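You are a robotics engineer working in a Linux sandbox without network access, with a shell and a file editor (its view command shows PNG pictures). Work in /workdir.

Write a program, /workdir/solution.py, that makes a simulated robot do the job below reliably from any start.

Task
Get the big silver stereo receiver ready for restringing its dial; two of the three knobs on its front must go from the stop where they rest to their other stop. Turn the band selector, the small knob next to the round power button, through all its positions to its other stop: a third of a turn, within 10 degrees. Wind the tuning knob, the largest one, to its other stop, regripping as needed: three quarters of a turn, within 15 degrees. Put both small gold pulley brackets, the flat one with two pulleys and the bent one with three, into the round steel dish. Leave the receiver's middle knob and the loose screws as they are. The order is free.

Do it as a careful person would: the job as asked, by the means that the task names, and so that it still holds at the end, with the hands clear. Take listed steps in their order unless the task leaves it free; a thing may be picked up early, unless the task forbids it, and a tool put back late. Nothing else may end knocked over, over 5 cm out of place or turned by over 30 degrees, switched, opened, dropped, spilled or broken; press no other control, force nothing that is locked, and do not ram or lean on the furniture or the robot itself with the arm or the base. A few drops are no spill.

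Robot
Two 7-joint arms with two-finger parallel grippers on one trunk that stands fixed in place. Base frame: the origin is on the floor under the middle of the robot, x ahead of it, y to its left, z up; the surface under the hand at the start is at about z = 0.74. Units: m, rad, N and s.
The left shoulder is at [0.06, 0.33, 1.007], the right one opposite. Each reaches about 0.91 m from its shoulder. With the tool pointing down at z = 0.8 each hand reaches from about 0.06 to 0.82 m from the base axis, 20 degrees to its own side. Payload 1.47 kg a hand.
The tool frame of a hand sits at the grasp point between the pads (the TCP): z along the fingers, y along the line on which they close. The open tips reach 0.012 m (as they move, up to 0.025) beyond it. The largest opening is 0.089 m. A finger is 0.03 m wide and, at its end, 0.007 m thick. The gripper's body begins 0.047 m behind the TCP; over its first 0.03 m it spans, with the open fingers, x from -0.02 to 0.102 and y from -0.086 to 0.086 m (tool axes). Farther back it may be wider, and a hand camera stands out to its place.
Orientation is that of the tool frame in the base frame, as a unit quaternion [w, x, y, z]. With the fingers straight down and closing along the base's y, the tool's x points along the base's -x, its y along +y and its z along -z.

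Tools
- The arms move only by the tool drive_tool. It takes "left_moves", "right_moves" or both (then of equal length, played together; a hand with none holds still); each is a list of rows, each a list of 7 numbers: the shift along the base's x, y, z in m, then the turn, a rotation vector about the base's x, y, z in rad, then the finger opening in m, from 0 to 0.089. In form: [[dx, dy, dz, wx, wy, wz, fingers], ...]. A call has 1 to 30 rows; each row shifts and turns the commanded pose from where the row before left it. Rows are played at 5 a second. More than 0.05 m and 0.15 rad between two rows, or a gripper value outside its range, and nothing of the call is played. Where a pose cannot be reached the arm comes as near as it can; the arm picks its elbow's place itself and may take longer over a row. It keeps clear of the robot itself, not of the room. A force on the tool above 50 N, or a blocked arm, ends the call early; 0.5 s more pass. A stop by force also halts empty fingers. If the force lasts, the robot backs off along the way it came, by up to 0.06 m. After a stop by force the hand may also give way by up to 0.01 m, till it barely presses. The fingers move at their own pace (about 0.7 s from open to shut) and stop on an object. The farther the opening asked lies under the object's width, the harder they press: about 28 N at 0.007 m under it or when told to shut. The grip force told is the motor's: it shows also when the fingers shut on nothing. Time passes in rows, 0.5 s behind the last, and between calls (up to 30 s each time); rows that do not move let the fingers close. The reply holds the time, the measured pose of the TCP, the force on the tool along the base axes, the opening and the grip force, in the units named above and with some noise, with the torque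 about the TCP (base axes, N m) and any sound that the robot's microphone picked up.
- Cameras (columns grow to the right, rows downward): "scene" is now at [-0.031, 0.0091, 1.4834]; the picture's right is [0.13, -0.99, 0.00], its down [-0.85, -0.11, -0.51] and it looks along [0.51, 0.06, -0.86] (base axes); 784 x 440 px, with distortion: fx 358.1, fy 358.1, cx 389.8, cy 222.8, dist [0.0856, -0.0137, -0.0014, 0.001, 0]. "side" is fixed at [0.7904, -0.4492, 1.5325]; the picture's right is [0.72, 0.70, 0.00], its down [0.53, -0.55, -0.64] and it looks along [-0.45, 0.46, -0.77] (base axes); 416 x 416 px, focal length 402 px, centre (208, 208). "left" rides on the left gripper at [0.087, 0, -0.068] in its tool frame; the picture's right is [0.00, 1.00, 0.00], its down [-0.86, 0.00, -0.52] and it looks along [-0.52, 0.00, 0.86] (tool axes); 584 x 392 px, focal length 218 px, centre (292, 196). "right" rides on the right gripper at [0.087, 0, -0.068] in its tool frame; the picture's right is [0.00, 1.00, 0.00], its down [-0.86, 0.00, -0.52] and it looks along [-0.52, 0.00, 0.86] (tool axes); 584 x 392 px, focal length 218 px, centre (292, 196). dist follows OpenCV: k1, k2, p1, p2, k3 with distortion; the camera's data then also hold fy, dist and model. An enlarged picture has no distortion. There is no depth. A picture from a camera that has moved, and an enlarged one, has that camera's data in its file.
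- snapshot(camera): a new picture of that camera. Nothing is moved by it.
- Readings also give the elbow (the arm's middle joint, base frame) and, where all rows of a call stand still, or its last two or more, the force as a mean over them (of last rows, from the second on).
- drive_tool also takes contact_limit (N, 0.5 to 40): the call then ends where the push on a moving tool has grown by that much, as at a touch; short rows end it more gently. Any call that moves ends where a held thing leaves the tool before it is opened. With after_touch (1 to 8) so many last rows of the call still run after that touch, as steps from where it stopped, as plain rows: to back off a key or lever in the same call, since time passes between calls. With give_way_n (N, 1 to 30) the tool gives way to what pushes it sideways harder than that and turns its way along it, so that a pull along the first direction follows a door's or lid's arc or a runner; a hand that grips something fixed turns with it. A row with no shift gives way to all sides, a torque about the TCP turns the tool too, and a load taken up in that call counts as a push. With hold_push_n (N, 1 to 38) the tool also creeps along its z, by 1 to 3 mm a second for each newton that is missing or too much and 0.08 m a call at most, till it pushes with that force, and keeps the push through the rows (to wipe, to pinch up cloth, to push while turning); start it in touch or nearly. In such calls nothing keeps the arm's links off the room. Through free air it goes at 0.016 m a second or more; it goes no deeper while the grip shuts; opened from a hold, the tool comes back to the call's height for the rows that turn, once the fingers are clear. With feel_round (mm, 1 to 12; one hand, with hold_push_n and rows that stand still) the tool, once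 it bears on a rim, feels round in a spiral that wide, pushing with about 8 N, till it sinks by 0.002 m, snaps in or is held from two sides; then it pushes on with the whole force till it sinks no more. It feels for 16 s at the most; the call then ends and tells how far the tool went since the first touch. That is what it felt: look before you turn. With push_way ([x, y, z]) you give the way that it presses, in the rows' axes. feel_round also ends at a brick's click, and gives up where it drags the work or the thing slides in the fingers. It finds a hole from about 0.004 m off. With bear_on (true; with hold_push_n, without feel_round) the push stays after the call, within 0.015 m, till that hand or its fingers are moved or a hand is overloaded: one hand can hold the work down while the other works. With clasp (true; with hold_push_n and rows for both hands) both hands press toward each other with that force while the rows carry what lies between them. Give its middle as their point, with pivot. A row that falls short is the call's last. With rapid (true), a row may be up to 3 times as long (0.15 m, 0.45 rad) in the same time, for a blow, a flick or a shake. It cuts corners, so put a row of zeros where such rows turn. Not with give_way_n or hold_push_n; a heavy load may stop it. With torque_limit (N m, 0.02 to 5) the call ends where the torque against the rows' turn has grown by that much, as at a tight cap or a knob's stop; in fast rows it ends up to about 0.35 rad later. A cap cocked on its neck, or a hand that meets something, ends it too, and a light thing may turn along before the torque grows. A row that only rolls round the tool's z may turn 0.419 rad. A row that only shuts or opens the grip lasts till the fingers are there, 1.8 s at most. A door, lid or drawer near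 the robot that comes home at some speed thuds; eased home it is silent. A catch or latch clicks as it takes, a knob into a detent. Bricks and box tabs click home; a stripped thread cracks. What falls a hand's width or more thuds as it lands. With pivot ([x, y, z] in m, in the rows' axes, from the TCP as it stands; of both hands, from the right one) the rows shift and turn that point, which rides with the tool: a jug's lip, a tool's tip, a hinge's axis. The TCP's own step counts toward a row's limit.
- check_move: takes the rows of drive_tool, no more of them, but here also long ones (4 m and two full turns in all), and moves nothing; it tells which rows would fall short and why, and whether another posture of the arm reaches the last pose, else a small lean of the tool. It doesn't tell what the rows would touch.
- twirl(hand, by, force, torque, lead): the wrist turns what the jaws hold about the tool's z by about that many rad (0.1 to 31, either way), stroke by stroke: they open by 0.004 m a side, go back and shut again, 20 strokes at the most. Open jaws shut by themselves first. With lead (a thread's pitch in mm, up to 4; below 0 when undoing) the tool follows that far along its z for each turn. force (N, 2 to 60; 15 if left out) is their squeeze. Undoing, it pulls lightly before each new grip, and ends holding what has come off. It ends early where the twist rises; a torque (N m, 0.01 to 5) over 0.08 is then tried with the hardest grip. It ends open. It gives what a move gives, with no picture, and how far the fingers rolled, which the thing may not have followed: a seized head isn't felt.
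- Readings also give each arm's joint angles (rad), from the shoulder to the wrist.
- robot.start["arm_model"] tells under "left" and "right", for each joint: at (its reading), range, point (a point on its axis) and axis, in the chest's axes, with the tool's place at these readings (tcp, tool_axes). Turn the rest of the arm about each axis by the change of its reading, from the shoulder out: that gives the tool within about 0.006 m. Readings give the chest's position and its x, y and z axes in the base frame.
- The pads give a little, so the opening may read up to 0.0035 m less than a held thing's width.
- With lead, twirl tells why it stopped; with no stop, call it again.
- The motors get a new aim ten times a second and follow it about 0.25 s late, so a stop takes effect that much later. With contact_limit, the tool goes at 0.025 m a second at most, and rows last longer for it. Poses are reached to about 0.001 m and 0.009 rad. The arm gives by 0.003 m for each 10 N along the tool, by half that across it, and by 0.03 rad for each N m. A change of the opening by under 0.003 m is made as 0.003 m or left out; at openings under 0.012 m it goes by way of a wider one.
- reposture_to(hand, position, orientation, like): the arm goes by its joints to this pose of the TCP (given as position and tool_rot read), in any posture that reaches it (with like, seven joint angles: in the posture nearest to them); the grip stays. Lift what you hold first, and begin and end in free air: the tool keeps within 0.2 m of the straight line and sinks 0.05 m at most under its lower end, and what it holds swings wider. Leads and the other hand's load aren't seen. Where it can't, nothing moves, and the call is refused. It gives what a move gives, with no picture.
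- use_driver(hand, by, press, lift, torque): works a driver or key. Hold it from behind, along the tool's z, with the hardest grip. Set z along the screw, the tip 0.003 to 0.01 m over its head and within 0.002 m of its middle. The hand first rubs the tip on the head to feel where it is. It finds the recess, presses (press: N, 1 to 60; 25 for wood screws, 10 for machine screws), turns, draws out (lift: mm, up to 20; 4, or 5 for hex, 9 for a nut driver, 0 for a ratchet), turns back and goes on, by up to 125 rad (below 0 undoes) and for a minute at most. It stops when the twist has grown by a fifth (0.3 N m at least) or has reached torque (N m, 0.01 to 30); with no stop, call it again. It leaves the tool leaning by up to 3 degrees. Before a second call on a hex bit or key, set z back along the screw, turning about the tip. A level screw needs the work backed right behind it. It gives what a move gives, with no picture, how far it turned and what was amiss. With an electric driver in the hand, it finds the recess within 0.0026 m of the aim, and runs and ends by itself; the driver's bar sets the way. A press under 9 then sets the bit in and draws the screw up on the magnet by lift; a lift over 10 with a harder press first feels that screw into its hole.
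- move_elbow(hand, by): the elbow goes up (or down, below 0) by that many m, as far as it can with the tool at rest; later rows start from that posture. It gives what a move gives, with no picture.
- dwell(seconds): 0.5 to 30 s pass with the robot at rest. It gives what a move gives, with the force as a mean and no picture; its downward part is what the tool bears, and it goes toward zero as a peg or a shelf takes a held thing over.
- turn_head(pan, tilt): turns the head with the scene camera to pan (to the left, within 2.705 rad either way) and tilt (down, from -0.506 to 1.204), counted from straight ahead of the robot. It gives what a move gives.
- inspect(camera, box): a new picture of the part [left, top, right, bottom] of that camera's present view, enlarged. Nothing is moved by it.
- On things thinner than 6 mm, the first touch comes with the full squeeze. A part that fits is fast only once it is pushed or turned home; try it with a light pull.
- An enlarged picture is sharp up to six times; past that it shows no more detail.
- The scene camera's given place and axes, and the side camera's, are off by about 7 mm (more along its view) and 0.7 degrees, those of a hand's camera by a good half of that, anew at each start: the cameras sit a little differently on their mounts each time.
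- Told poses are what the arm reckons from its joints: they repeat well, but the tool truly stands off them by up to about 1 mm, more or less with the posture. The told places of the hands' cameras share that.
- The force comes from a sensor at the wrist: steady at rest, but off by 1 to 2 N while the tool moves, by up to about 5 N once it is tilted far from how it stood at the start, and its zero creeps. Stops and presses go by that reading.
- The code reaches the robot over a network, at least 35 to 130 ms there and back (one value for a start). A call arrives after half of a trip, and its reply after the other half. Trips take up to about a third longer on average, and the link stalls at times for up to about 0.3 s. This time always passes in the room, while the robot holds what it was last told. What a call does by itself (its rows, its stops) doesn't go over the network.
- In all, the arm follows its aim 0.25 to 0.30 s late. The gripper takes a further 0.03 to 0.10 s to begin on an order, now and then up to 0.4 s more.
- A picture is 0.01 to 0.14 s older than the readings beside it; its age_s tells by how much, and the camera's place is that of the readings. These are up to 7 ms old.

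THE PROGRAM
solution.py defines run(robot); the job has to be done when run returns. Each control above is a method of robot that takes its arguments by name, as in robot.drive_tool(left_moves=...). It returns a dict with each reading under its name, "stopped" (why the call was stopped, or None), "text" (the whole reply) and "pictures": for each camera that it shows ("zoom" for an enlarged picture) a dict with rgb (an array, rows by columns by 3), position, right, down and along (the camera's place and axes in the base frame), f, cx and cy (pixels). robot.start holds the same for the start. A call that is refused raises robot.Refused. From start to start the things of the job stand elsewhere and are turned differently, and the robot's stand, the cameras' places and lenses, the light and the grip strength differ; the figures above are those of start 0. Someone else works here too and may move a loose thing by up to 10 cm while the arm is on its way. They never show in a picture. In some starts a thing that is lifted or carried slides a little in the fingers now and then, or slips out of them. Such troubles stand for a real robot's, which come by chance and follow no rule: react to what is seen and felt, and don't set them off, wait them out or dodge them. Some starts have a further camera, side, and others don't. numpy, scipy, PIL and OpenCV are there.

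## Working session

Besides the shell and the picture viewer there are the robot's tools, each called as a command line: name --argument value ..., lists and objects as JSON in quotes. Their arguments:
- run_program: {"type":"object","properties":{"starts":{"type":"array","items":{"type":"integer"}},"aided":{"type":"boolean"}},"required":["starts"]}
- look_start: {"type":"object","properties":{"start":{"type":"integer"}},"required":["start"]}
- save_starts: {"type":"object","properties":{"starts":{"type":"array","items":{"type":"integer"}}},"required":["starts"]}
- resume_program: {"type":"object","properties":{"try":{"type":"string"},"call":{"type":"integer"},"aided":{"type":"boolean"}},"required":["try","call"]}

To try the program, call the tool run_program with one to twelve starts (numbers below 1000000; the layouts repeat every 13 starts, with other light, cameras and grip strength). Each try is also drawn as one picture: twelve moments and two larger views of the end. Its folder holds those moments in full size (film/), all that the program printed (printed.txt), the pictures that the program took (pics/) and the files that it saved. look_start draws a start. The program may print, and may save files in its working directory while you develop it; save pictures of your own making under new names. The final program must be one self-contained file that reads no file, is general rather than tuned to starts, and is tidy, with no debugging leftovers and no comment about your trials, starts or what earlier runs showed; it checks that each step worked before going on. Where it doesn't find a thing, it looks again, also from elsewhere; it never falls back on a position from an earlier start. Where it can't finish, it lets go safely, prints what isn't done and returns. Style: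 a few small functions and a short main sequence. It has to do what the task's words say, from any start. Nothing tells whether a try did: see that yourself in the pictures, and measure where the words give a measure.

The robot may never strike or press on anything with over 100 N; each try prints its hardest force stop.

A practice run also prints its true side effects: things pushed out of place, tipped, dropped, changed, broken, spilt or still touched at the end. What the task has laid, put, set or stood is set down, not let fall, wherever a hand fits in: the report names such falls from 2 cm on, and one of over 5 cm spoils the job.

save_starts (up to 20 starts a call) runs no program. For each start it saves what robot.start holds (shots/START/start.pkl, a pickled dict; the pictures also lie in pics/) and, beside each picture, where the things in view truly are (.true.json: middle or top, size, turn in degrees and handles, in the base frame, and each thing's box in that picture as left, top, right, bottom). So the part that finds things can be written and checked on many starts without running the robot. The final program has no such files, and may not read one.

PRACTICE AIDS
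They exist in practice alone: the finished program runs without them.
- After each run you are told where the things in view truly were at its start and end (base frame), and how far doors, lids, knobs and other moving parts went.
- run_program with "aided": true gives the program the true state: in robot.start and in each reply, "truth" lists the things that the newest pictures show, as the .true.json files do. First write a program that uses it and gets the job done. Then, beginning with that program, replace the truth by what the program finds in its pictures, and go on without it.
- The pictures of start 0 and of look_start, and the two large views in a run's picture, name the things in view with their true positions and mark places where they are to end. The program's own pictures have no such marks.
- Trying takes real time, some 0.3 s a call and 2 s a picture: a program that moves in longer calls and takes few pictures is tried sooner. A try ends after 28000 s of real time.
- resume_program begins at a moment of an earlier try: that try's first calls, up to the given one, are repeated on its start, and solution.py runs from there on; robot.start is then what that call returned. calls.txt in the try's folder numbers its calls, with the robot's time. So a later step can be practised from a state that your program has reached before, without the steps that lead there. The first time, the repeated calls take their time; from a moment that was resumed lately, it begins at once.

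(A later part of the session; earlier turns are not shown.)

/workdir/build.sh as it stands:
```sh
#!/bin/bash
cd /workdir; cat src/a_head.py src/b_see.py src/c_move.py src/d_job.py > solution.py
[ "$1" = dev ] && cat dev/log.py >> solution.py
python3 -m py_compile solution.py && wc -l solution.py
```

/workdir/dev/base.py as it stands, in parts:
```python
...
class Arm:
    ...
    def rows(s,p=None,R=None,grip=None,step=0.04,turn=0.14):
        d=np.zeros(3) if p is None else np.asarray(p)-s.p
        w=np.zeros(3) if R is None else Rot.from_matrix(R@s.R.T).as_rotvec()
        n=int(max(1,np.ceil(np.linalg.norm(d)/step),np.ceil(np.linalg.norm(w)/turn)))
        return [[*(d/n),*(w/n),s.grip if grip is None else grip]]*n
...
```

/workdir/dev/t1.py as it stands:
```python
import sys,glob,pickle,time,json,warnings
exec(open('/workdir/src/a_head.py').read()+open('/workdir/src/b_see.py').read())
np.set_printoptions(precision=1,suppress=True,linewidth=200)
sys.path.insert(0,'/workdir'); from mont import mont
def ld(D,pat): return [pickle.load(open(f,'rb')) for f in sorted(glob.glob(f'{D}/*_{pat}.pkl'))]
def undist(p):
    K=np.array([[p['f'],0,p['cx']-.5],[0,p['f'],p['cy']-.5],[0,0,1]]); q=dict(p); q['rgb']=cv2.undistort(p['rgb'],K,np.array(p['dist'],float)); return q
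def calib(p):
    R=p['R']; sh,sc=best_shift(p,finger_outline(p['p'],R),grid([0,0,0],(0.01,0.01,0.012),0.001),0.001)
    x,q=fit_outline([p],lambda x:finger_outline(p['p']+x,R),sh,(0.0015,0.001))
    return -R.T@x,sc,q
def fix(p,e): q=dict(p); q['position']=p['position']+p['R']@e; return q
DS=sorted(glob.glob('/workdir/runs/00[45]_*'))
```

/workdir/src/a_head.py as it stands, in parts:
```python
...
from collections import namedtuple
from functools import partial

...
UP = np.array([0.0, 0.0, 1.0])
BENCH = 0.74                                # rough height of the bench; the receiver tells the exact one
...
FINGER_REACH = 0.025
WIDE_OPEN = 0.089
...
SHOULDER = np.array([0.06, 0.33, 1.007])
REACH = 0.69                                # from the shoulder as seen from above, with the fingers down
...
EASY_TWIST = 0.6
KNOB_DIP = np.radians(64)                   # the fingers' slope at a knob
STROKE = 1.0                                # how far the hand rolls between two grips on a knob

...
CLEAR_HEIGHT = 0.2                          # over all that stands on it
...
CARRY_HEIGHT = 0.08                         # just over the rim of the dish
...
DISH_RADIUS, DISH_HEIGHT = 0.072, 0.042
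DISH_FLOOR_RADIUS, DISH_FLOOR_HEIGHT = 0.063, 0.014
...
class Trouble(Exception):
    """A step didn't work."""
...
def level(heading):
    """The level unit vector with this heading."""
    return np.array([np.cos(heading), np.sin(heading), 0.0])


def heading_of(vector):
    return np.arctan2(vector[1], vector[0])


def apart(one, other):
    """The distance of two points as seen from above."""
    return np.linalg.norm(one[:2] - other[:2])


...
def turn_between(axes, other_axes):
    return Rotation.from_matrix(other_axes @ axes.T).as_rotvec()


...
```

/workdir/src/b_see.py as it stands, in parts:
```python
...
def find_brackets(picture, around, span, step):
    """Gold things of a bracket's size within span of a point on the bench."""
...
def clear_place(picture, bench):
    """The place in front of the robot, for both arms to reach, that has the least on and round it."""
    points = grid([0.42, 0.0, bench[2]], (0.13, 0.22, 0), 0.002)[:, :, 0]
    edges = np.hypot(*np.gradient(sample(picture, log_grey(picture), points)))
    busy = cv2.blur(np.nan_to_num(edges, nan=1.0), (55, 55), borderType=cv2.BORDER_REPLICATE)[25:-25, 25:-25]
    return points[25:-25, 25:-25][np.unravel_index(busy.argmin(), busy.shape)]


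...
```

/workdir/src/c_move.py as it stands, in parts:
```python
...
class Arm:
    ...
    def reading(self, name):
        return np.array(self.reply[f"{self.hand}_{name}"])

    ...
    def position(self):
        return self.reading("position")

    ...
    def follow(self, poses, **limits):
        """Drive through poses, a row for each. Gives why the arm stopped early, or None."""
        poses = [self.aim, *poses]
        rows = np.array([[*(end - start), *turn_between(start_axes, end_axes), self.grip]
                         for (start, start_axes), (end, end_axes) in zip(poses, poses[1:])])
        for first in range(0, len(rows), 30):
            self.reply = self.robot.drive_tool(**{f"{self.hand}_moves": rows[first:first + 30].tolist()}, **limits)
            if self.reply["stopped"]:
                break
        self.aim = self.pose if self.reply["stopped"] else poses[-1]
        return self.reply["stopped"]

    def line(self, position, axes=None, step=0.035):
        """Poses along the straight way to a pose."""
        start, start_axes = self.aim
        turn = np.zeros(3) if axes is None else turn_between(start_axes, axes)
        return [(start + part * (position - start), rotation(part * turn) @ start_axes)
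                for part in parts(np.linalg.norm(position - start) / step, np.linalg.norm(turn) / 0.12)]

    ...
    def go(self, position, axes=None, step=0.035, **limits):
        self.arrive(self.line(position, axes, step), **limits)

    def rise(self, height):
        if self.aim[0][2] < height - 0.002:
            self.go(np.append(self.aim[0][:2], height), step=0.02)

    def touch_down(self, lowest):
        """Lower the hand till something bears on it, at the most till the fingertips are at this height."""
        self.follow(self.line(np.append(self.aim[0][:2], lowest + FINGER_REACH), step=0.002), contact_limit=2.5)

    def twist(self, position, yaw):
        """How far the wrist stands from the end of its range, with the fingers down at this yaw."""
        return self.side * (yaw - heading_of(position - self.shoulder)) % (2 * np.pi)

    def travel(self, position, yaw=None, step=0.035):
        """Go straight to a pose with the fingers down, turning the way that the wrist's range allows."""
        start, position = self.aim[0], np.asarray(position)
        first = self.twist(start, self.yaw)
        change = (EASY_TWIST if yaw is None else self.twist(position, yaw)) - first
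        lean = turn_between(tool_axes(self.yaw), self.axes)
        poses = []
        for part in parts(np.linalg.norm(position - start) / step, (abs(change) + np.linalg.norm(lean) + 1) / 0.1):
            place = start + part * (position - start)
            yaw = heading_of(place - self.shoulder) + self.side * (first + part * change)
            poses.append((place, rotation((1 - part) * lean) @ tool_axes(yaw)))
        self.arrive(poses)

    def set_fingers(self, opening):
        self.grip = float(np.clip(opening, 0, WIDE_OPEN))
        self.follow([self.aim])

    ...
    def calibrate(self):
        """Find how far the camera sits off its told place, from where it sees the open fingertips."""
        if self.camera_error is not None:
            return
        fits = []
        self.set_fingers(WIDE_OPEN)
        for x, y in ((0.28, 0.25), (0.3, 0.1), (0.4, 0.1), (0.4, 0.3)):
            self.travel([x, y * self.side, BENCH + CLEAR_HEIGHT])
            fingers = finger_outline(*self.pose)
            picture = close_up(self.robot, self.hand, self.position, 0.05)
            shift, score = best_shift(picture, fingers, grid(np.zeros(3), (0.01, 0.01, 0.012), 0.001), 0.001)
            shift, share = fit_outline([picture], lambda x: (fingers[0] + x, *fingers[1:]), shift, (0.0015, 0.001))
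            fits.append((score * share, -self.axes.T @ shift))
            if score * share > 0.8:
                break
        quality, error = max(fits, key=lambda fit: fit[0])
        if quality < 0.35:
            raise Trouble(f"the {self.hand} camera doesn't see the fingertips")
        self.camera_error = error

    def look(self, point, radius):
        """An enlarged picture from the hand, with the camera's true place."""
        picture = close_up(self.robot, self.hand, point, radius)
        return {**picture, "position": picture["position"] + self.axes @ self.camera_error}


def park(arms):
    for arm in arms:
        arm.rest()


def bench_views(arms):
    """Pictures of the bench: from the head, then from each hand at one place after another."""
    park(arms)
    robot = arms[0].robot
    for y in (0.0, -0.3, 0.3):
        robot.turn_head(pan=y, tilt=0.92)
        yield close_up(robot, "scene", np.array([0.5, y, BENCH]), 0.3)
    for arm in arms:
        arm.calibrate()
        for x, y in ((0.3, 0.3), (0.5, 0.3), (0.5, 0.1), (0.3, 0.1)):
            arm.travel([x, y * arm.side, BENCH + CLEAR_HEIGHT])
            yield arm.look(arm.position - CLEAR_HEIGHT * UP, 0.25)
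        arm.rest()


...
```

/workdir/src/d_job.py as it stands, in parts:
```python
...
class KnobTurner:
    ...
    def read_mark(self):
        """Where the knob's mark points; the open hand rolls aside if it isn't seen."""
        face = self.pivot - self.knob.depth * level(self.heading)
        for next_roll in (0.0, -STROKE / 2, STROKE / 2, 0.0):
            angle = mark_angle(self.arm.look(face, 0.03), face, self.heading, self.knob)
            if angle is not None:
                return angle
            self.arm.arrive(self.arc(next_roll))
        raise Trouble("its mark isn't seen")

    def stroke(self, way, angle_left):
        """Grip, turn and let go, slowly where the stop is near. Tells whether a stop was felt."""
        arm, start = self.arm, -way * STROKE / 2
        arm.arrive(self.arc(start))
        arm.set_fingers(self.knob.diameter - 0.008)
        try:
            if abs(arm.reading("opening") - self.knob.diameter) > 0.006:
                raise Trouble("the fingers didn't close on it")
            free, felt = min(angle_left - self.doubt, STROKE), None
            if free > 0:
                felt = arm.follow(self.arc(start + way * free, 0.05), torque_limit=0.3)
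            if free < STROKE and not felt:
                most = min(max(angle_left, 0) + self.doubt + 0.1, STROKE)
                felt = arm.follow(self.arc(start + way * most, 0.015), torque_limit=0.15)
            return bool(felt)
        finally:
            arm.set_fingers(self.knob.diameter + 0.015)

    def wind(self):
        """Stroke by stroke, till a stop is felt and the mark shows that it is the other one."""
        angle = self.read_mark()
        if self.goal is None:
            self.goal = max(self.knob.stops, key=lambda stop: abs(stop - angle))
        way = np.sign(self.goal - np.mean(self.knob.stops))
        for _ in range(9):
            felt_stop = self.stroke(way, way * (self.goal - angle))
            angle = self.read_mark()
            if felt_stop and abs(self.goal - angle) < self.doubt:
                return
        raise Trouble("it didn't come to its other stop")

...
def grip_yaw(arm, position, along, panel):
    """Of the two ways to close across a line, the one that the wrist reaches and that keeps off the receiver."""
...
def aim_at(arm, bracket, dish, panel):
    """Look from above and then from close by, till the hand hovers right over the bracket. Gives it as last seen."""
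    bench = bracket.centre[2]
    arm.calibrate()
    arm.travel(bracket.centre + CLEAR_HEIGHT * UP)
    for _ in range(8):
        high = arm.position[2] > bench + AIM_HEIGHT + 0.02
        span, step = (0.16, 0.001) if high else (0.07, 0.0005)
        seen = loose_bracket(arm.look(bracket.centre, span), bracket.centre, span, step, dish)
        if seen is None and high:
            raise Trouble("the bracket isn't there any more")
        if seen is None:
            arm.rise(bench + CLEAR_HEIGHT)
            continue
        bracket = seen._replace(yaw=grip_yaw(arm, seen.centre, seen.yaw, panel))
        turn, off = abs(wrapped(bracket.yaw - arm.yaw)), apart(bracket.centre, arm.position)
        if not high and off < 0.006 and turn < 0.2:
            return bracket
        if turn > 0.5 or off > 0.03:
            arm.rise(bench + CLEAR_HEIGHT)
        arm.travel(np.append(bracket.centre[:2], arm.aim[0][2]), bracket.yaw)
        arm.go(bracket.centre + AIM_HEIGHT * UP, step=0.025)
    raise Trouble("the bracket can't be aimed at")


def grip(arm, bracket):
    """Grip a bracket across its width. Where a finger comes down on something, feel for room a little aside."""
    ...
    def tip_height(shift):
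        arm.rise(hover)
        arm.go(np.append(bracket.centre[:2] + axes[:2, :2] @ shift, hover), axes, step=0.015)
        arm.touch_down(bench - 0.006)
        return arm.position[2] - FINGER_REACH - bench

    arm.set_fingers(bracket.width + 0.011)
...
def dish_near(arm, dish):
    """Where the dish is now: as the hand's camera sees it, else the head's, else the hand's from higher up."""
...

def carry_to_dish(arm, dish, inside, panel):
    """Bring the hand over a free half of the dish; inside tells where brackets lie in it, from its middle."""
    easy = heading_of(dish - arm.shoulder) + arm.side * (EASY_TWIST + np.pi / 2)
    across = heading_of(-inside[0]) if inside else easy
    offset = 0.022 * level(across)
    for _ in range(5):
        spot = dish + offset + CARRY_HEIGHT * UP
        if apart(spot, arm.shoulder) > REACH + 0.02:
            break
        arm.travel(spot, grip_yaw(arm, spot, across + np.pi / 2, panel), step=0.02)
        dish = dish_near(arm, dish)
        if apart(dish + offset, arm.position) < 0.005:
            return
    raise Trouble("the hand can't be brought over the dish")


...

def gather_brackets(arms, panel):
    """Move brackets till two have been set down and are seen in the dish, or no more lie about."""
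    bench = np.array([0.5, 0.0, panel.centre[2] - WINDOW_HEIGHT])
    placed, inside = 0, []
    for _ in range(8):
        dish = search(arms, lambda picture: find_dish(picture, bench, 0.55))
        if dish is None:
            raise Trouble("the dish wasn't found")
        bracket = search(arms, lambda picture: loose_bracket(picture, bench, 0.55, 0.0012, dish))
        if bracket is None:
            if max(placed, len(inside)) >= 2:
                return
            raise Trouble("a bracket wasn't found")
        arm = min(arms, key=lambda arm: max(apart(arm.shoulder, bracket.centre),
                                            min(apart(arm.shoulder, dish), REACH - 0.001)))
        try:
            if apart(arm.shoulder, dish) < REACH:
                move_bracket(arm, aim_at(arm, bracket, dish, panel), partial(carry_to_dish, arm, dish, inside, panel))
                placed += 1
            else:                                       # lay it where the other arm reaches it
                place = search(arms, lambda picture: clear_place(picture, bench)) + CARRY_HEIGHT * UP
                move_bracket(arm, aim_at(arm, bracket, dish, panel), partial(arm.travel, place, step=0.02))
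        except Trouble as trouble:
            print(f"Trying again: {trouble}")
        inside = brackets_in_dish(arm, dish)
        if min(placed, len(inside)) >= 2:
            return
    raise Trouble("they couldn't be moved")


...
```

```bash
cd /workdir; python3 - <<'E'
s=open('src/a_head.py').read()
s=s.replace("KNOB_DIP = np.radians(64) ","KNOB_DIP = np.radians(63) ")
s=s.replace("STROKE = 1.0                                # how far the hand rolls between two grips on a knob","ROLL_RANGE = (-0.5, 0.25)                   # how far the hand rolls about a knob, clockwise from upright")
open('src/a_head.py','w').write(s)

s=open('src/c_move.py').read()
a=s.index('        poses = [self.aim, *poses]'); b=s.index('    def line(')
s=s[:a]+'''        rows = []
        for (start, start_axes), (end, end_axes) in zip([self.aim, *poses], poses):
            shift, turn = end - start, turn_between(start_axes, end_axes)
            count = 1 + int(max(np.linalg.norm(shift) / 0.045, np.linalg.norm(turn) / 0.14))
            rows += count * [np.r_[shift / count, turn / count, self.grip].tolist()]
        for first in range(0, len(rows), 30):
            self.reply = self.robot.drive_tool(**{f"{self.hand}_moves": rows[first:first + 30]}, **limits)
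            if self.reply["stopped"]:
                break
        self.aim = self.pose if self.reply["stopped"] else poses[-1]
        return self.reply["stopped"]

'''+s[b:]
s=s.replace('"""Drive through poses, a row for each. Gives','"""Drive through poses. Gives')
s=s.replace("(abs(change) + np.linalg.norm(lean) + 1) / 0.1","(abs(change) + np.linalg.norm(lean)) / 0.1")
a=s.index('    def rise('); b=s.index('    def twist(')
s=s[:a]+'''    def rise(self, height):
        """Go straight up to this height, or as far toward it as the arm gets."""
        if self.aim[0][2] < height - 0.002:
            self.follow(self.line(np.append(self.aim[0][:2], height), step=0.012))
            if np.linalg.norm(self.position - self.aim[0]) > 0.003:
                self.aim = self.pose

    def touch_down(self, bench):
        """Lower the hand till something bears on it. Gives the fingertips' height over the bench."""
        lowest = np.append(self.aim[0][:2], bench + FINGER_REACH - 0.006)
        self.follow(self.line(lowest, step=0.002), contact_limit=2.5)
        return self.position[2] - FINGER_REACH - bench

'''+s[b:]
s=s.replace('''    def set_fingers(''','''    def hover(self, point):
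        """Go high over a point on the bench, or as near to that as the arm reaches."""
        self.rise(point[2] + CLEAR_HEIGHT)
        beyond = max(apart(point, self.shoulder) - REACH + 0.03, 0)
        self.travel(point + CLEAR_HEIGHT * UP - beyond * level(heading_of(point - self.shoulder)))

    def set_fingers(''')
s=s.replace("self.travel([x, y * self.side, BENCH + CLEAR_HEIGHT])","self.hover(np.array([x, y * self.side, BENCH]))")
s=s.replace("""            arm.travel([x, y * arm.side, BENCH + CLEAR_HEIGHT])
            yield arm.look(arm.position - CLEAR_HEIGHT * UP, 0.25)""","""            place = np.array([x, y * arm.side, BENCH])
            arm.hover(place)
            yield arm.look(place, 0.25)""")
s=s.replace("start, position = self.aim[0], np.asarray(position)","start = self.aim[0]")
open('src/c_move.py','w').write(s)

s=open('src/d_job.py').read()
s=s.replace("(0.0, -STROKE / 2, STROKE / 2, 0.0)","(0.0, *ROLL_RANGE, 0.0)")
s=s.replace("""        arm, start = self.arm, -way * STROKE / 2
""","""        arm, start, length = self.arm, ROLL_RANGE[0 if way > 0 else 1], ROLL_RANGE[1] - ROLL_RANGE[0]
""").replace("self.doubt, STROKE)","self.doubt, length)").replace("free < STROKE","free < length").replace("0.1, STROKE)","0.1, length)")
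s=s.replace("for _ in range(9):","for _ in range(12):")
s=s.replace("    arm.travel(bracket.centre + CLEAR_HEIGHT * UP)\n","    arm.hover(bracket.centre)\n")
s=s.replace("""        arm.touch_down(bench - 0.006)
        return arm.position[2] - FINGER_REACH - bench
""","""        return arm.touch_down(bench)
""")
a=s.index('def carry_to_dish'); b=s.index('def gather_brackets')
s=s[:a]+'''def lower_into_dish(arm, dish, inside, panel):
    """Carry to a free half of the dish and down onto its floor; inside tells where brackets lie in it."""
    easy = heading_of(dish - arm.shoulder) + arm.side * (EASY_TWIST + np.pi / 2)
    across = heading_of(-inside[0]) if inside else easy
    for _ in range(7):
        spot = dish + 0.022 * level(across) + CARRY_HEIGHT * UP
        if apart(spot, arm.shoulder) > REACH + 0.02:
            break
        arm.travel(spot, grip_yaw(arm, spot, across + np.pi / 2, panel), step=0.02)
        before, dish = dish, dish_near(arm, dish)
        if apart(before, dish) < 0.005:
            if -0.006 < arm.touch_down(dish[2]) - DISH_FLOOR_HEIGHT < 0.018 or not arm.holding:
                return
            arm.rise(spot[2])
            across += np.pi / 2
    raise Trouble("the bracket can't be brought onto the dish's floor")


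def lower_onto_bench(arm, place, yaw=None):
    arm.rise(place[2] + CARRY_HEIGHT)
    arm.travel(place + CARRY_HEIGHT * UP, yaw, step=0.02)
    arm.touch_down(place[2])


def move_bracket(arm, bracket, lower):
    """Lift a bracket and let go of it where lower() sets it down, or where it lay if that fails."""
    grip(arm, bracket)
    home = np.append(arm.aim[0][:2], bracket.centre[2])
    try:
        arm.go(home + CARRY_HEIGHT * UP, step=0.01)
        lower()
        if not arm.holding:
            raise Trouble("the bracket slipped out")
    except Trouble:
        arm.set_fingers(0)
        if arm.holding:
            lower_onto_bench(arm, home, bracket.yaw)
        raise
    finally:
        if arm.holding:
            arm.set_fingers(arm.reading("opening") + 0.012)


def brackets_in_dish(arm, dish):
    """Where brackets lie in the dish, from its middle."""
    arm.hover(dish)
    arm.set_fingers(WIDE_OPEN)
    floor = dish_near(arm, dish) + DISH_FLOOR_HEIGHT * UP
    return [bracket.centre - floor for bracket in find_brackets(arm.look(floor, 0.08), floor, DISH_RADIUS, 0.0007)
            if apart(bracket.centre, floor) < DISH_FLOOR_RADIUS - 0.008]


'''+s[b:]
s=s.replace("partial(carry_to_dish,","partial(lower_into_dish,")
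s=s.replace("clear_place(picture, bench)) + CARRY_HEIGHT * UP","clear_place(picture, bench))").replace("partial(arm.travel, place, step=0.02)","partial(lower_onto_bench, arm, place)")
s=s.replace("""    park(arms)
    print(""","""    with suppress(robot.Refused):
        park(arms)
    print(""")
open('src/d_job.py','w').write(s)
s=open('src/a_head.py').read()
s=s.replace("from functools","from contextlib import suppress\nfrom functools")
open('src/a_head.py','w').write(s)
E
./build.sh dev; cat > dev/t9.py <<'E'
exec(open('/workdir/dev/t1.py').read())
bench=np.array([0.5,0,0.74])
for D in DS:
    T=pickle.load(open(D+'/truth.pk','rb')); eR,scR,qR=calib(ld(D,'fingR')[-1]); C=[np.array(T[n+' pulley bracket']['centre']) for n in('two','three')]
    print(D[14:],end=': ')
    for tag in('survey','thrhi','twohi','dishhi','dish','dishoff','thr','two','w'):
        for p in ld(D,tag):
            for b in find_brackets(fix(p,eR),bench,0.55,0.0012):
                if min(apart(b.centre,c) for c in C)>0.03 and apart(abs(b.centre),SHOULDER)<0.73: print(tag,'(%.2f,%.2f %.0fx%.0f)'%(*b.centre[:2],b.length*1e3,b.width*1e3),end=' ')
    print()
E
python3 dev/t9.py
```

```text
790 solution.py
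004_start3: 
004_start7: 
005_start10: 
005_start14: 
005_start17: thrhi (0.62,-0.54 58x10) 
005_start22: 
005_start6: 
```

```bash
cd /workdir; ls; cat build.sh; wc -l src/*.py dev/*.py; cat src/a_head.py src/b_see.py
```

```text
__pycache__
build.sh
camchk.py
dev
mont.py
pics
pk.py
runs
shots
solution.py
src
start0
summ.py
v
#!/bin/bash
cd /workdir; cat src/a_head.py src/b_see.py src/c_move.py src/d_job.py > solution.py
[ "$1" = dev ] && cat dev/log.py >> solution.py
python3 -m py_compile solution.py && wc -l solution.py
  107 src/a_head.py
  181 src/b_see.py
  190 src/c_move.py
  283 src/d_job.py
   50 dev/ba.py
   53 dev/base.py
   16 dev/brk.py
   30 dev/e1.py
   51 dev/e2.py
   50 dev/e3.py
   32 dev/fing.py
    9 dev/k2.py
   33 dev/kin.py
   29 dev/log.py
   11 dev/marks.py
   16 dev/meas.py
    9 dev/moved.py
   15 dev/sum.py
   13 dev/t1.py
   25 dev/t2.py
   22 dev/t3.py
   17 dev/t4.py
   14 dev/t5.py
    9 dev/t6.py
   22 dev/t7.py
    4 dev/t8.py
   10 dev/t9.py
 1301 total
"""Get the stereo receiver ready for restringing its dial.

The left hand turns the band selector and the tuning knob to their other stops,
the right hand puts the two gold pulley brackets into the steel dish.
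Lengths are in m and angles in rad, in the robot's base frame.
"""
from collections import namedtuple
from contextlib import suppress
from functools import partial

import cv2
import numpy as np
from scipy.ndimage import gaussian_filter1d, map_coordinates
from scipy.optimize import least_squares
from scipy.spatial.transform import Rotation

UP = np.array([0.0, 0.0, 1.0])
BENCH = 0.74                                # rough height of the bench; the receiver tells the exact one

# The hand, in the tool's axes.
CAMERA_PLACE = np.array([0.087, 0.0, -0.068])
CAMERA_VIEW = np.array([-0.429, 0.0, 0.903])     # a line of sight that passes under the fingers
FINGER_CORNER = np.array([-0.015, 0.0, 0.024])   # tip corner on the side away from the camera
FINGER_REACH = 0.025
WIDE_OPEN = 0.089

# The arms, given for the left one.
SHOULDER = np.array([0.06, 0.33, 1.007])
REACH = 0.69                                # from the shoulder as seen from above, with the fingers down
REST_PLACE = np.array([0.28, 0.48, 1.02])
REST_POSTURE = [-0.6, -0.5, 0.0, 2.3, 0.0, 1.35, -2.55]
WRIST_RANGE = 2.7
EASY_TWIST = 0.6
KNOB_DIP = np.radians(63)                   # the fingers' slope at a knob
ROLL_RANGE = (-0.5, 0.25)                   # how far the hand rolls about a knob, clockwise from upright

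# Heights of the TCP over the bench.
CLEAR_HEIGHT = 0.2                          # over all that stands on it
AIM_HEIGHT = 0.09
CARRY_HEIGHT = 0.08                         # just over the rim of the dish

# The receiver's front, measured from the middle of its black dial window.
WINDOW_HALF = (0.070, 0.015)
WINDOW_HEIGHT = 0.1123                      # over the bench
FRONT_SPAN = (-0.225, 0.185)                # its left and right end
Knob = namedtuple("Knob", "name right up depth diameter mark_radius stops")
KNOBS = (                                   # stops: where the index mark points, clockwise from the top
    Knob("band selector", -0.0585, -0.0623, 0.0205, 0.030, 0.0107, np.radians([-135, -15])),
    Knob("tuning knob", 0.1165, -0.0483, 0.0205, 0.047, 0.0170, np.radians([-135, 135])),
)

DISH_RADIUS, DISH_HEIGHT = 0.072, 0.042
DISH_FLOOR_RADIUS, DISH_FLOOR_HEIGHT = 0.063, 0.014

Panel = namedtuple("Panel", "centre heading")       # heading: the way into the receiver's front
Bracket = namedtuple("Bracket", "centre yaw length width")


class Trouble(Exception):
    """A step didn't work."""


# ---------------------------------------------------------------- geometry

def level(heading):
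    """The level unit vector with this heading."""
    return np.array([np.cos(heading), np.sin(heading), 0.0])


def heading_of(vector):
    return np.arctan2(vector[1], vector[0])


def apart(one, other):
    """The distance of two points as seen from above."""
    return np.linalg.norm(one[:2] - other[:2])


def rotation(vector):
    return Rotation.from_rotvec(vector).as_matrix()


def turn_between(axes, other_axes):
    return Rotation.from_matrix(other_axes @ axes.T).as_rotvec()


def wrapped(angle, period=2 * np.pi):
    return (angle + period / 2) % period - period / 2


def tool_axes(heading, dip=np.pi / 2):
    """The fingers point along heading, dip below level; the camera is behind and below them."""
    z = level(heading) * np.cos(dip) - UP * np.sin(dip)
    y = level(heading + np.pi / 2)
    return np.column_stack([np.cross(y, z), y, z])


def parts(*least_counts):
    """Even steps from 0 (left out) to 1, at least as many as each count."""
    return np.linspace(0, 1, 2 + int(max(least_counts)))[1:]


def grid(centre, spans, step):
    """Points round centre, step apart, as far as spans along x, y and z."""
    ticks = [step * np.arange(-round(span / step), round(span / step) + 1) for span in spans]
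    return np.asarray(centre) + np.stack(np.meshgrid(*ticks, indexing="ij"), -1)


# ---------------------------------------------------------------- seeing

def project(picture, points):
    """Pixel places of points in a picture without distortion."""
    rays = np.asarray(points) - picture["position"]
    scale = picture["f"] / np.maximum(rays @ picture["along"], 1e-3)
    return np.stack([picture["cx"] + scale * (rays @ picture["right"]),
                     picture["cy"] + scale * (rays @ picture["down"])], -1)


def sample(picture, image, points):
    """Values of an image (one channel of the picture's size) at points; nan outside it."""
    pixels = project(picture, points) - 0.5
    return map_coordinates(image, [pixels[..., 1], pixels[..., 0]], order=1, cval=np.nan)


def log_grey(picture):
    return np.log(cv2.GaussianBlur(picture["rgb"].mean(2), (0, 0), 0.7) + 10)


def edge_steps(picture, outline, shifts, gap):
    """For each shift of an outline and each of its points: how much lighter it is outside than inside."""
    points, normals = outline[:2]
    grey, steps = log_grey(picture), []
    for part in np.array_split(shifts, 1 + len(shifts) // 5000):
        at = part[:, None] + points
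        steps.append(sample(picture, grey, at + gap * normals) - sample(picture, grey, at - gap * normals))
    return np.nan_to_num(np.concatenate(steps))


def best_shift(picture, outline, shifts, gap, full=0.6):
    """The shift that lays an outline best round a dark shape, and its score (1: the full contrast all round)."""
    shifts = shifts.reshape(-1, 3)
    scores = np.minimum(edge_steps(picture, outline, shifts, gap), full).mean(1) / full
    return shifts[scores.argmax()], scores.max()


def edge_pixels(picture, outline, reach):
    """Where the picture gets lighter most steeply across each point of an outline."""
    points, normals = outline[:2]
    across = points[:, None] + np.linspace(-reach, reach, 101)[:, None] * normals[:, None]
    profile = np.nan_to_num(sample(picture, picture["rgb"].mean(2), across))
    rise = gaussian_filter1d(profile, 0.0003 / (reach / 50), axis=1, order=1)
    return project(picture, across[np.arange(len(points)), rise.argmax(1)])


def edge_errors(picture, outline, pixels):
    """How far, in mrad, the pixels lie off the lines of an outline."""
    points, _, tangents = outline
    on_line = project(picture, points)
    way = project(picture, points + 0.001 * tangents) - on_line
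    off = pixels - on_line
    return 1000 * (off[:, 0] * way[:, 1] - off[:, 1] * way[:, 0]) / np.hypot(*way.T) / picture["f"]


def fit_outline(pictures, outline_at, guess, reaches):
    """Fit outline_at(values) to the pictures' edges. Gives the values and the share of points that fit."""
    for reach in reaches:
        seen = [(picture, edge_pixels(picture, outline_at(guess), reach)) for picture in pictures]
        fit = least_squares(lambda x: np.concatenate([edge_errors(p, outline_at(x), px) for p, px in seen]),
                            guess, loss="soft_l1", f_scale=2.0, x_scale=0.001)
        guess = fit.x
    return guess, np.mean(np.abs(fit.fun) < 6.0)


def polyline(*sides):
    """Points, outward normals and tangents of straight sides given as (from, to, normal, count)."""
    rows = [(point, normal, np.subtract(end, start) / np.linalg.norm(np.subtract(end, start)))
            for start, end, normal, count in sides for point in np.linspace(start, end, count)]
    return tuple(np.array(column, float) for column in zip(*rows))


def finger_outline(position, axes):
    """The open fingertips as the hand's camera sees them: pad edge, tip and back of each."""
    sides = []
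    for s in (1, -1):
        sides += [([-0.010, s * 0.0462, 0.0144], [0.008, s * 0.0462, 0.0144], [0, -s, 0], 8),
                  ([0.0116, s * 0.0485, 0.0144], [0.0116, s * 0.0520, 0.0144], [0.7, 0, 0.7], 6),
                  ([0.0116, s * 0.0533, 0.0080], [0.0116, s * 0.0533, -0.002], [0, s, 0], 6)]
    points, normals, tangents = (part @ axes.T for part in polyline(*sides))
    return position + points, normals, tangents


def window_outline(centre, heading):
    right = level(heading - np.pi / 2)
    half_width, half_height = WINDOW_HALF[0] * right, WINDOW_HALF[1] * UP
    sides = []
    for s in (1, -1):
        sides += [(s * half_height - 0.9 * half_width, s * half_height + 0.9 * half_width, s * UP, 12),
                  (s * half_width - 0.6 * half_height, s * half_width + 0.6 * half_height, s * right, 6)]
    points, normals, tangents = polyline(*sides)
    return centre + points, normals, tangents


def find_window(picture):
    """The receiver's panel, roughly, from its dial window anywhere over the bench; None if not seen."""
    places = grid([0.62, 0.0, BENCH + WINDOW_HEIGHT], (0.36, 0.66, 0), 0.006).reshape(-1, 3)
    grey = log_grey(picture)
    places = places[sample(picture, grey, places) < np.median(grey) - 0.9]
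    if not len(places):
        return None
    tries = [(*best_shift(picture, window_outline(0, heading), places, 0.008, full=1.2), heading)
             for heading in np.radians(np.arange(-60, 61, 3))]
    centre, score, heading = max(tries, key=lambda found: found[1])
    return Panel(centre, heading) if score > 0.7 else None


def circle_scores(picture, points, radius, step):
    """For each point of a level grid: how much of a circle round it runs along edges of the picture."""
    top_view = sample(picture, log_grey(picture), points).astype(np.float32)
    slope_x, slope_y = np.gradient(top_view)
    slope = np.nan_to_num(slope_x + 1j * slope_y)
    direction = slope ** 2 / (np.abs(slope) ** 2 + 0.04 ** 2)       # the angle doubled: either side may be the dark one
    offsets = grid(np.zeros(3), (radius + 0.006, radius + 0.006, 0), step)[:, :, 0] @ [1, 1j, 0]
    ring = np.exp(-0.5 * ((np.abs(offsets) - radius) / 0.0015) ** 2)
    kernel = ring / ring.sum() * np.exp(2j * np.angle(offsets))
    return sum(cv2.filter2D(part(direction), -1, part(kernel), borderType=cv2.BORDER_CONSTANT)
               for part in (np.real, np.imag))


def find_dish(picture, around, span, step=0.0015):
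    """Where the dish stands, within span of a point on the bench, from its rim and its floor's edge; else None."""
    points = grid(around, (span + DISH_RADIUS, span + DISH_RADIUS, 0), step)[:, :, 0]
    scores = (0.7 * circle_scores(picture, points + DISH_HEIGHT * UP, DISH_RADIUS, step)
              + 0.3 * circle_scores(picture, points + DISH_FLOOR_HEIGHT * UP, DISH_FLOOR_RADIUS, step))
    best = np.unravel_index(scores.argmax(), scores.shape)
    return points[best] if scores[best] > 0.28 else None


def gold_mask(picture, points):
    """Which points (a level grid) look gold against the bench's own colour."""
    colour = np.log(cv2.GaussianBlur(picture["rgb"].astype(np.float32), (0, 0), 0.8) + 12)
    red, green, blue = (sample(picture, colour[..., k], points) for k in range(3))
    yellowness, redness = (red + green) / 2 - blue, red - green
    plain = green >= np.nanmedian(green)
    yellowness, redness = yellowness - np.median(yellowness[plain]), redness - np.median(redness[plain])
    return (yellowness > 0.22) & (np.abs(redness) < 0.05 + 0.25 * yellowness)


def find_brackets(picture, around, span, step):
    """Gold things of a bracket's size within span of a point on the bench."""
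    points = grid(around + 0.009 * UP, (span, span, 0), step)[:, :, 0]
    mask = gold_mask(picture, points).astype(np.uint8)
    for operation, size in ((cv2.MORPH_CLOSE, 0.008), (cv2.MORPH_OPEN, 0.002)):
        size = 2 * round(size / step / 2) + 1
        mask = cv2.morphologyEx(mask, operation, cv2.getStructuringElement(cv2.MORPH_ELLIPSE, (size, size)))
    found = []
    for contour in cv2.findContours(mask, cv2.RETR_EXTERNAL, cv2.CHAIN_APPROX_NONE)[0]:
        corners = points[0, 0, :2] + step * cv2.boxPoints(cv2.minAreaRect(contour))[:, ::-1]
        short, long = sorted([corners[1] - corners[0], corners[2] - corners[1]], key=np.linalg.norm)
        length, width = np.linalg.norm(long), np.linalg.norm(short)
        if cv2.contourArea(contour) * step ** 2 > 0.00022 and 0.03 < length < 0.09 and 0.008 < width < 0.06:
            found.append(Bracket(np.append(corners.mean(0), around[2]), heading_of(long), length, width))
    return found


def clear_place(picture, bench):
    """The place in front of the robot, for both arms to reach, that has the least on and round it."""
    points = grid([0.42, 0.0, bench[2]], (0.13, 0.22, 0), 0.002)[:, :, 0]
    edges = np.hypot(*np.gradient(sample(picture, log_grey(picture), points)))
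    busy = cv2.blur(np.nan_to_num(edges, nan=1.0), (55, 55), borderType=cv2.BORDER_REPLICATE)[25:-25, 25:-25]
    return points[25:-25, 25:-25][np.unravel_index(busy.argmin(), busy.shape)]


def mark_angle(picture, face, heading, knob):
    """Where the black index mark on a knob's face points, clockwise from the top; None if not seen."""
    right = level(heading - np.pi / 2)
    angles = np.radians(np.arange(-180, 180, 1.0))
    ways = np.sin(angles)[:, None] * right + np.cos(angles)[:, None] * UP
    spots = face + (knob.mark_radius + np.linspace(-0.002, 0.002, 17))[:, None, None] * ways
    grey = log_grey(picture)
    inner, outer = (sample(picture, grey, spots[:, :, None] + radius * ways[::30]) for radius in (0.0006, 0.0022))
    darkness = np.nan_to_num(np.sort(outer, -1)[..., 1] - inner.max(-1)).max(0)
    best = darkness.argmax()
    if darkness[best] < 0.15:
        return None
    near = best + np.arange(-8, 9)
    weights = np.maximum(darkness[near % 360] - darkness[best] / 2, 0)
    return wrapped(np.radians(np.average(near, weights=weights) - 180))
```

```bash
cd /workdir; cat src/c_move.py
```

```text
def close_up(robot, camera, point, radius):
    """An enlarged picture of what lies within radius of a point."""
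    whole = robot.snapshot(camera=camera)["pictures"][camera]
    size = np.array(whole["rgb"].shape[1::-1])
    middle = np.clip(project(whole, point), 20, size - 20)
    half = whole["f"] * radius / np.linalg.norm(point - whole["position"])
    box = np.clip([middle - half, middle + half], 0, size).astype(int).ravel().tolist()
    return robot.inspect(camera=camera, box=box)["pictures"]["zoom"]


# ---------------------------------------------------------------- moving

class Arm:
    """One arm with its latest readings and its camera."""

    def __init__(self, robot, hand):
        self.robot, self.hand, self.reply = robot, hand, robot.start
        self.side = 1 if hand == "left" else -1
        self.shoulder = SHOULDER * [1, self.side, 1]
        self.aim, self.grip = self.pose, WIDE_OPEN      # as last commanded: rows count from there
        self.camera_error = None

    def reading(self, name):
        return np.array(self.reply[f"{self.hand}_{name}"])

    @property
    def position(self):
        return self.reading("position")

    @property
    def axes(self):
        return Rotation.from_quat(np.roll(self.reading("tool_rot"), -1)).as_matrix()

    @property
    def pose(self):
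        return self.position, self.axes

    @property
    def yaw(self):
        return heading_of(self.axes[:, 1]) - np.pi / 2

    @property
    def holding(self):
        return self.reading("opening") > self.grip + 0.004

    def follow(self, poses, **limits):
        """Drive through poses. Gives why the arm stopped early, or None."""
        rows = []
        for (start, start_axes), (end, end_axes) in zip([self.aim, *poses], poses):
            shift, turn = end - start, turn_between(start_axes, end_axes)
            count = 1 + int(max(np.linalg.norm(shift) / 0.045, np.linalg.norm(turn) / 0.14))
            rows += count * [np.r_[shift / count, turn / count, self.grip].tolist()]
        for first in range(0, len(rows), 30):
            self.reply = self.robot.drive_tool(**{f"{self.hand}_moves": rows[first:first + 30]}, **limits)
            if self.reply["stopped"]:
                break
        self.aim = self.pose if self.reply["stopped"] else poses[-1]
        return self.reply["stopped"]

    def line(self, position, axes=None, step=0.035):
        """Poses along the straight way to a pose."""
        start, start_axes = self.aim
        turn = np.zeros(3) if axes is None else turn_between(start_axes, axes)
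        return [(start + part * (position - start), rotation(part * turn) @ start_axes)
                for part in parts(np.linalg.norm(position - start) / step, np.linalg.norm(turn) / 0.12)]

    def arrive(self, poses, **limits):
        """Follow poses through free air, and make sure that the last is reached."""
        goal = poses[-1]
        for _ in range(2):
            stopped = self.follow(poses, **limits)
            miss = np.linalg.norm(self.position - goal[0])
            if not stopped and miss < 0.002:
                return
            self.aim = self.pose
            if stopped or miss > 0.008:
                raise Trouble(f"the {self.hand} hand didn't get to {goal[0].round(3)}: {stopped or 'out of reach'}")
            poses = self.line(*goal)

    def go(self, position, axes=None, step=0.035, **limits):
        self.arrive(self.line(position, axes, step), **limits)

    def rise(self, height):
        """Go straight up to this height, or as far toward it as the arm gets."""
        if self.aim[0][2] < height - 0.002:
            self.follow(self.line(np.append(self.aim[0][:2], height), step=0.012))
            if np.linalg.norm(self.position - self.aim[0]) > 0.003:
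                self.aim = self.pose

    def touch_down(self, bench):
        """Lower the hand till something bears on it. Gives the fingertips' height over the bench."""
        lowest = np.append(self.aim[0][:2], bench + FINGER_REACH - 0.006)
        self.follow(self.line(lowest, step=0.002), contact_limit=2.5)
        return self.position[2] - FINGER_REACH - bench

    def twist(self, position, yaw):
        """How far the wrist stands from the end of its range, with the fingers down at this yaw."""
        return self.side * (yaw - heading_of(position - self.shoulder)) % (2 * np.pi)

    def travel(self, position, yaw=None, step=0.035):
        """Go straight to a pose with the fingers down, turning the way that the wrist's range allows."""
        start = self.aim[0]
        first = self.twist(start, self.yaw)
        change = (EASY_TWIST if yaw is None else self.twist(position, yaw)) - first
        lean = turn_between(tool_axes(self.yaw), self.axes)
        poses = []
        for part in parts(np.linalg.norm(position - start) / step, (abs(change) + np.linalg.norm(lean)) / 0.1):
            place = start + part * (position - start)
            yaw = heading_of(place - self.shoulder) + self.side * (first + part * change)
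            poses.append((place, rotation((1 - part) * lean) @ tool_axes(yaw)))
        self.arrive(poses)

    def hover(self, point):
        """Go high over a point on the bench, or as near to that as the arm reaches."""
        self.rise(point[2] + CLEAR_HEIGHT)
        beyond = max(apart(point, self.shoulder) - REACH + 0.03, 0)
        self.travel(point + CLEAR_HEIGHT * UP - beyond * level(heading_of(point - self.shoulder)))

    def set_fingers(self, opening):
        self.grip = float(np.clip(opening, 0, WIDE_OPEN))
        self.follow([self.aim])

    def rest(self):
        """Go up and aside, out of the head camera's view."""
        place = REST_PLACE * [1, self.side, 1]
        if np.linalg.norm(self.position - place) < 0.005:
            return
        self.rise(BENCH + CLEAR_HEIGHT + 0.03)
        orientation = np.roll(Rotation.from_matrix(tool_axes(1.2 * self.side)).as_quat(), 1)
        self.reply = self.robot.reposture_to(hand=self.hand, position=place.tolist(),
                                             orientation=orientation.tolist(), like=REST_POSTURE)
        self.aim = self.pose

    def calibrate(self):
        """Find how far the camera sits off its told place, from where it sees the open fingertips."""
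        if self.camera_error is not None:
            return
        fits = []
        self.set_fingers(WIDE_OPEN)
        for x, y in ((0.28, 0.25), (0.3, 0.1), (0.4, 0.1), (0.4, 0.3)):
            self.hover(np.array([x, y * self.side, BENCH]))
            fingers = finger_outline(*self.pose)
            picture = close_up(self.robot, self.hand, self.position, 0.05)
            shift, score = best_shift(picture, fingers, grid(np.zeros(3), (0.01, 0.01, 0.012), 0.001), 0.001)
            shift, share = fit_outline([picture], lambda x: (fingers[0] + x, *fingers[1:]), shift, (0.0015, 0.001))
            fits.append((score * share, -self.axes.T @ shift))
            if score * share > 0.8:
                break
        quality, error = max(fits, key=lambda fit: fit[0])
        if quality < 0.35:
            raise Trouble(f"the {self.hand} camera doesn't see the fingertips")
        self.camera_error = error

    def look(self, point, radius):
        """An enlarged picture from the hand, with the camera's true place."""
        picture = close_up(self.robot, self.hand, point, radius)
        return {**picture, "position": picture["position"] + self.axes @ self.camera_error}


def park(arms):
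    for arm in arms:
        arm.rest()


def bench_views(arms):
    """Pictures of the bench: from the head, then from each hand at one place after another."""
    park(arms)
    robot = arms[0].robot
    for y in (0.0, -0.3, 0.3):
        robot.turn_head(pan=y, tilt=0.92)
        yield close_up(robot, "scene", np.array([0.5, y, BENCH]), 0.3)
    for arm in arms:
        arm.calibrate()
        for x, y in ((0.3, 0.3), (0.5, 0.3), (0.5, 0.1), (0.3, 0.1)):
            place = np.array([x, y * arm.side, BENCH])
            arm.hover(place)
            yield arm.look(place, 0.25)
        arm.rest()


def search(arms, find):
    """Look over the bench with one camera after another till find(picture) gives something; else None."""
    for picture in bench_views(arms):
        found = find(picture)
        if found is not None:
            park(arms)
            return found
    return None
```

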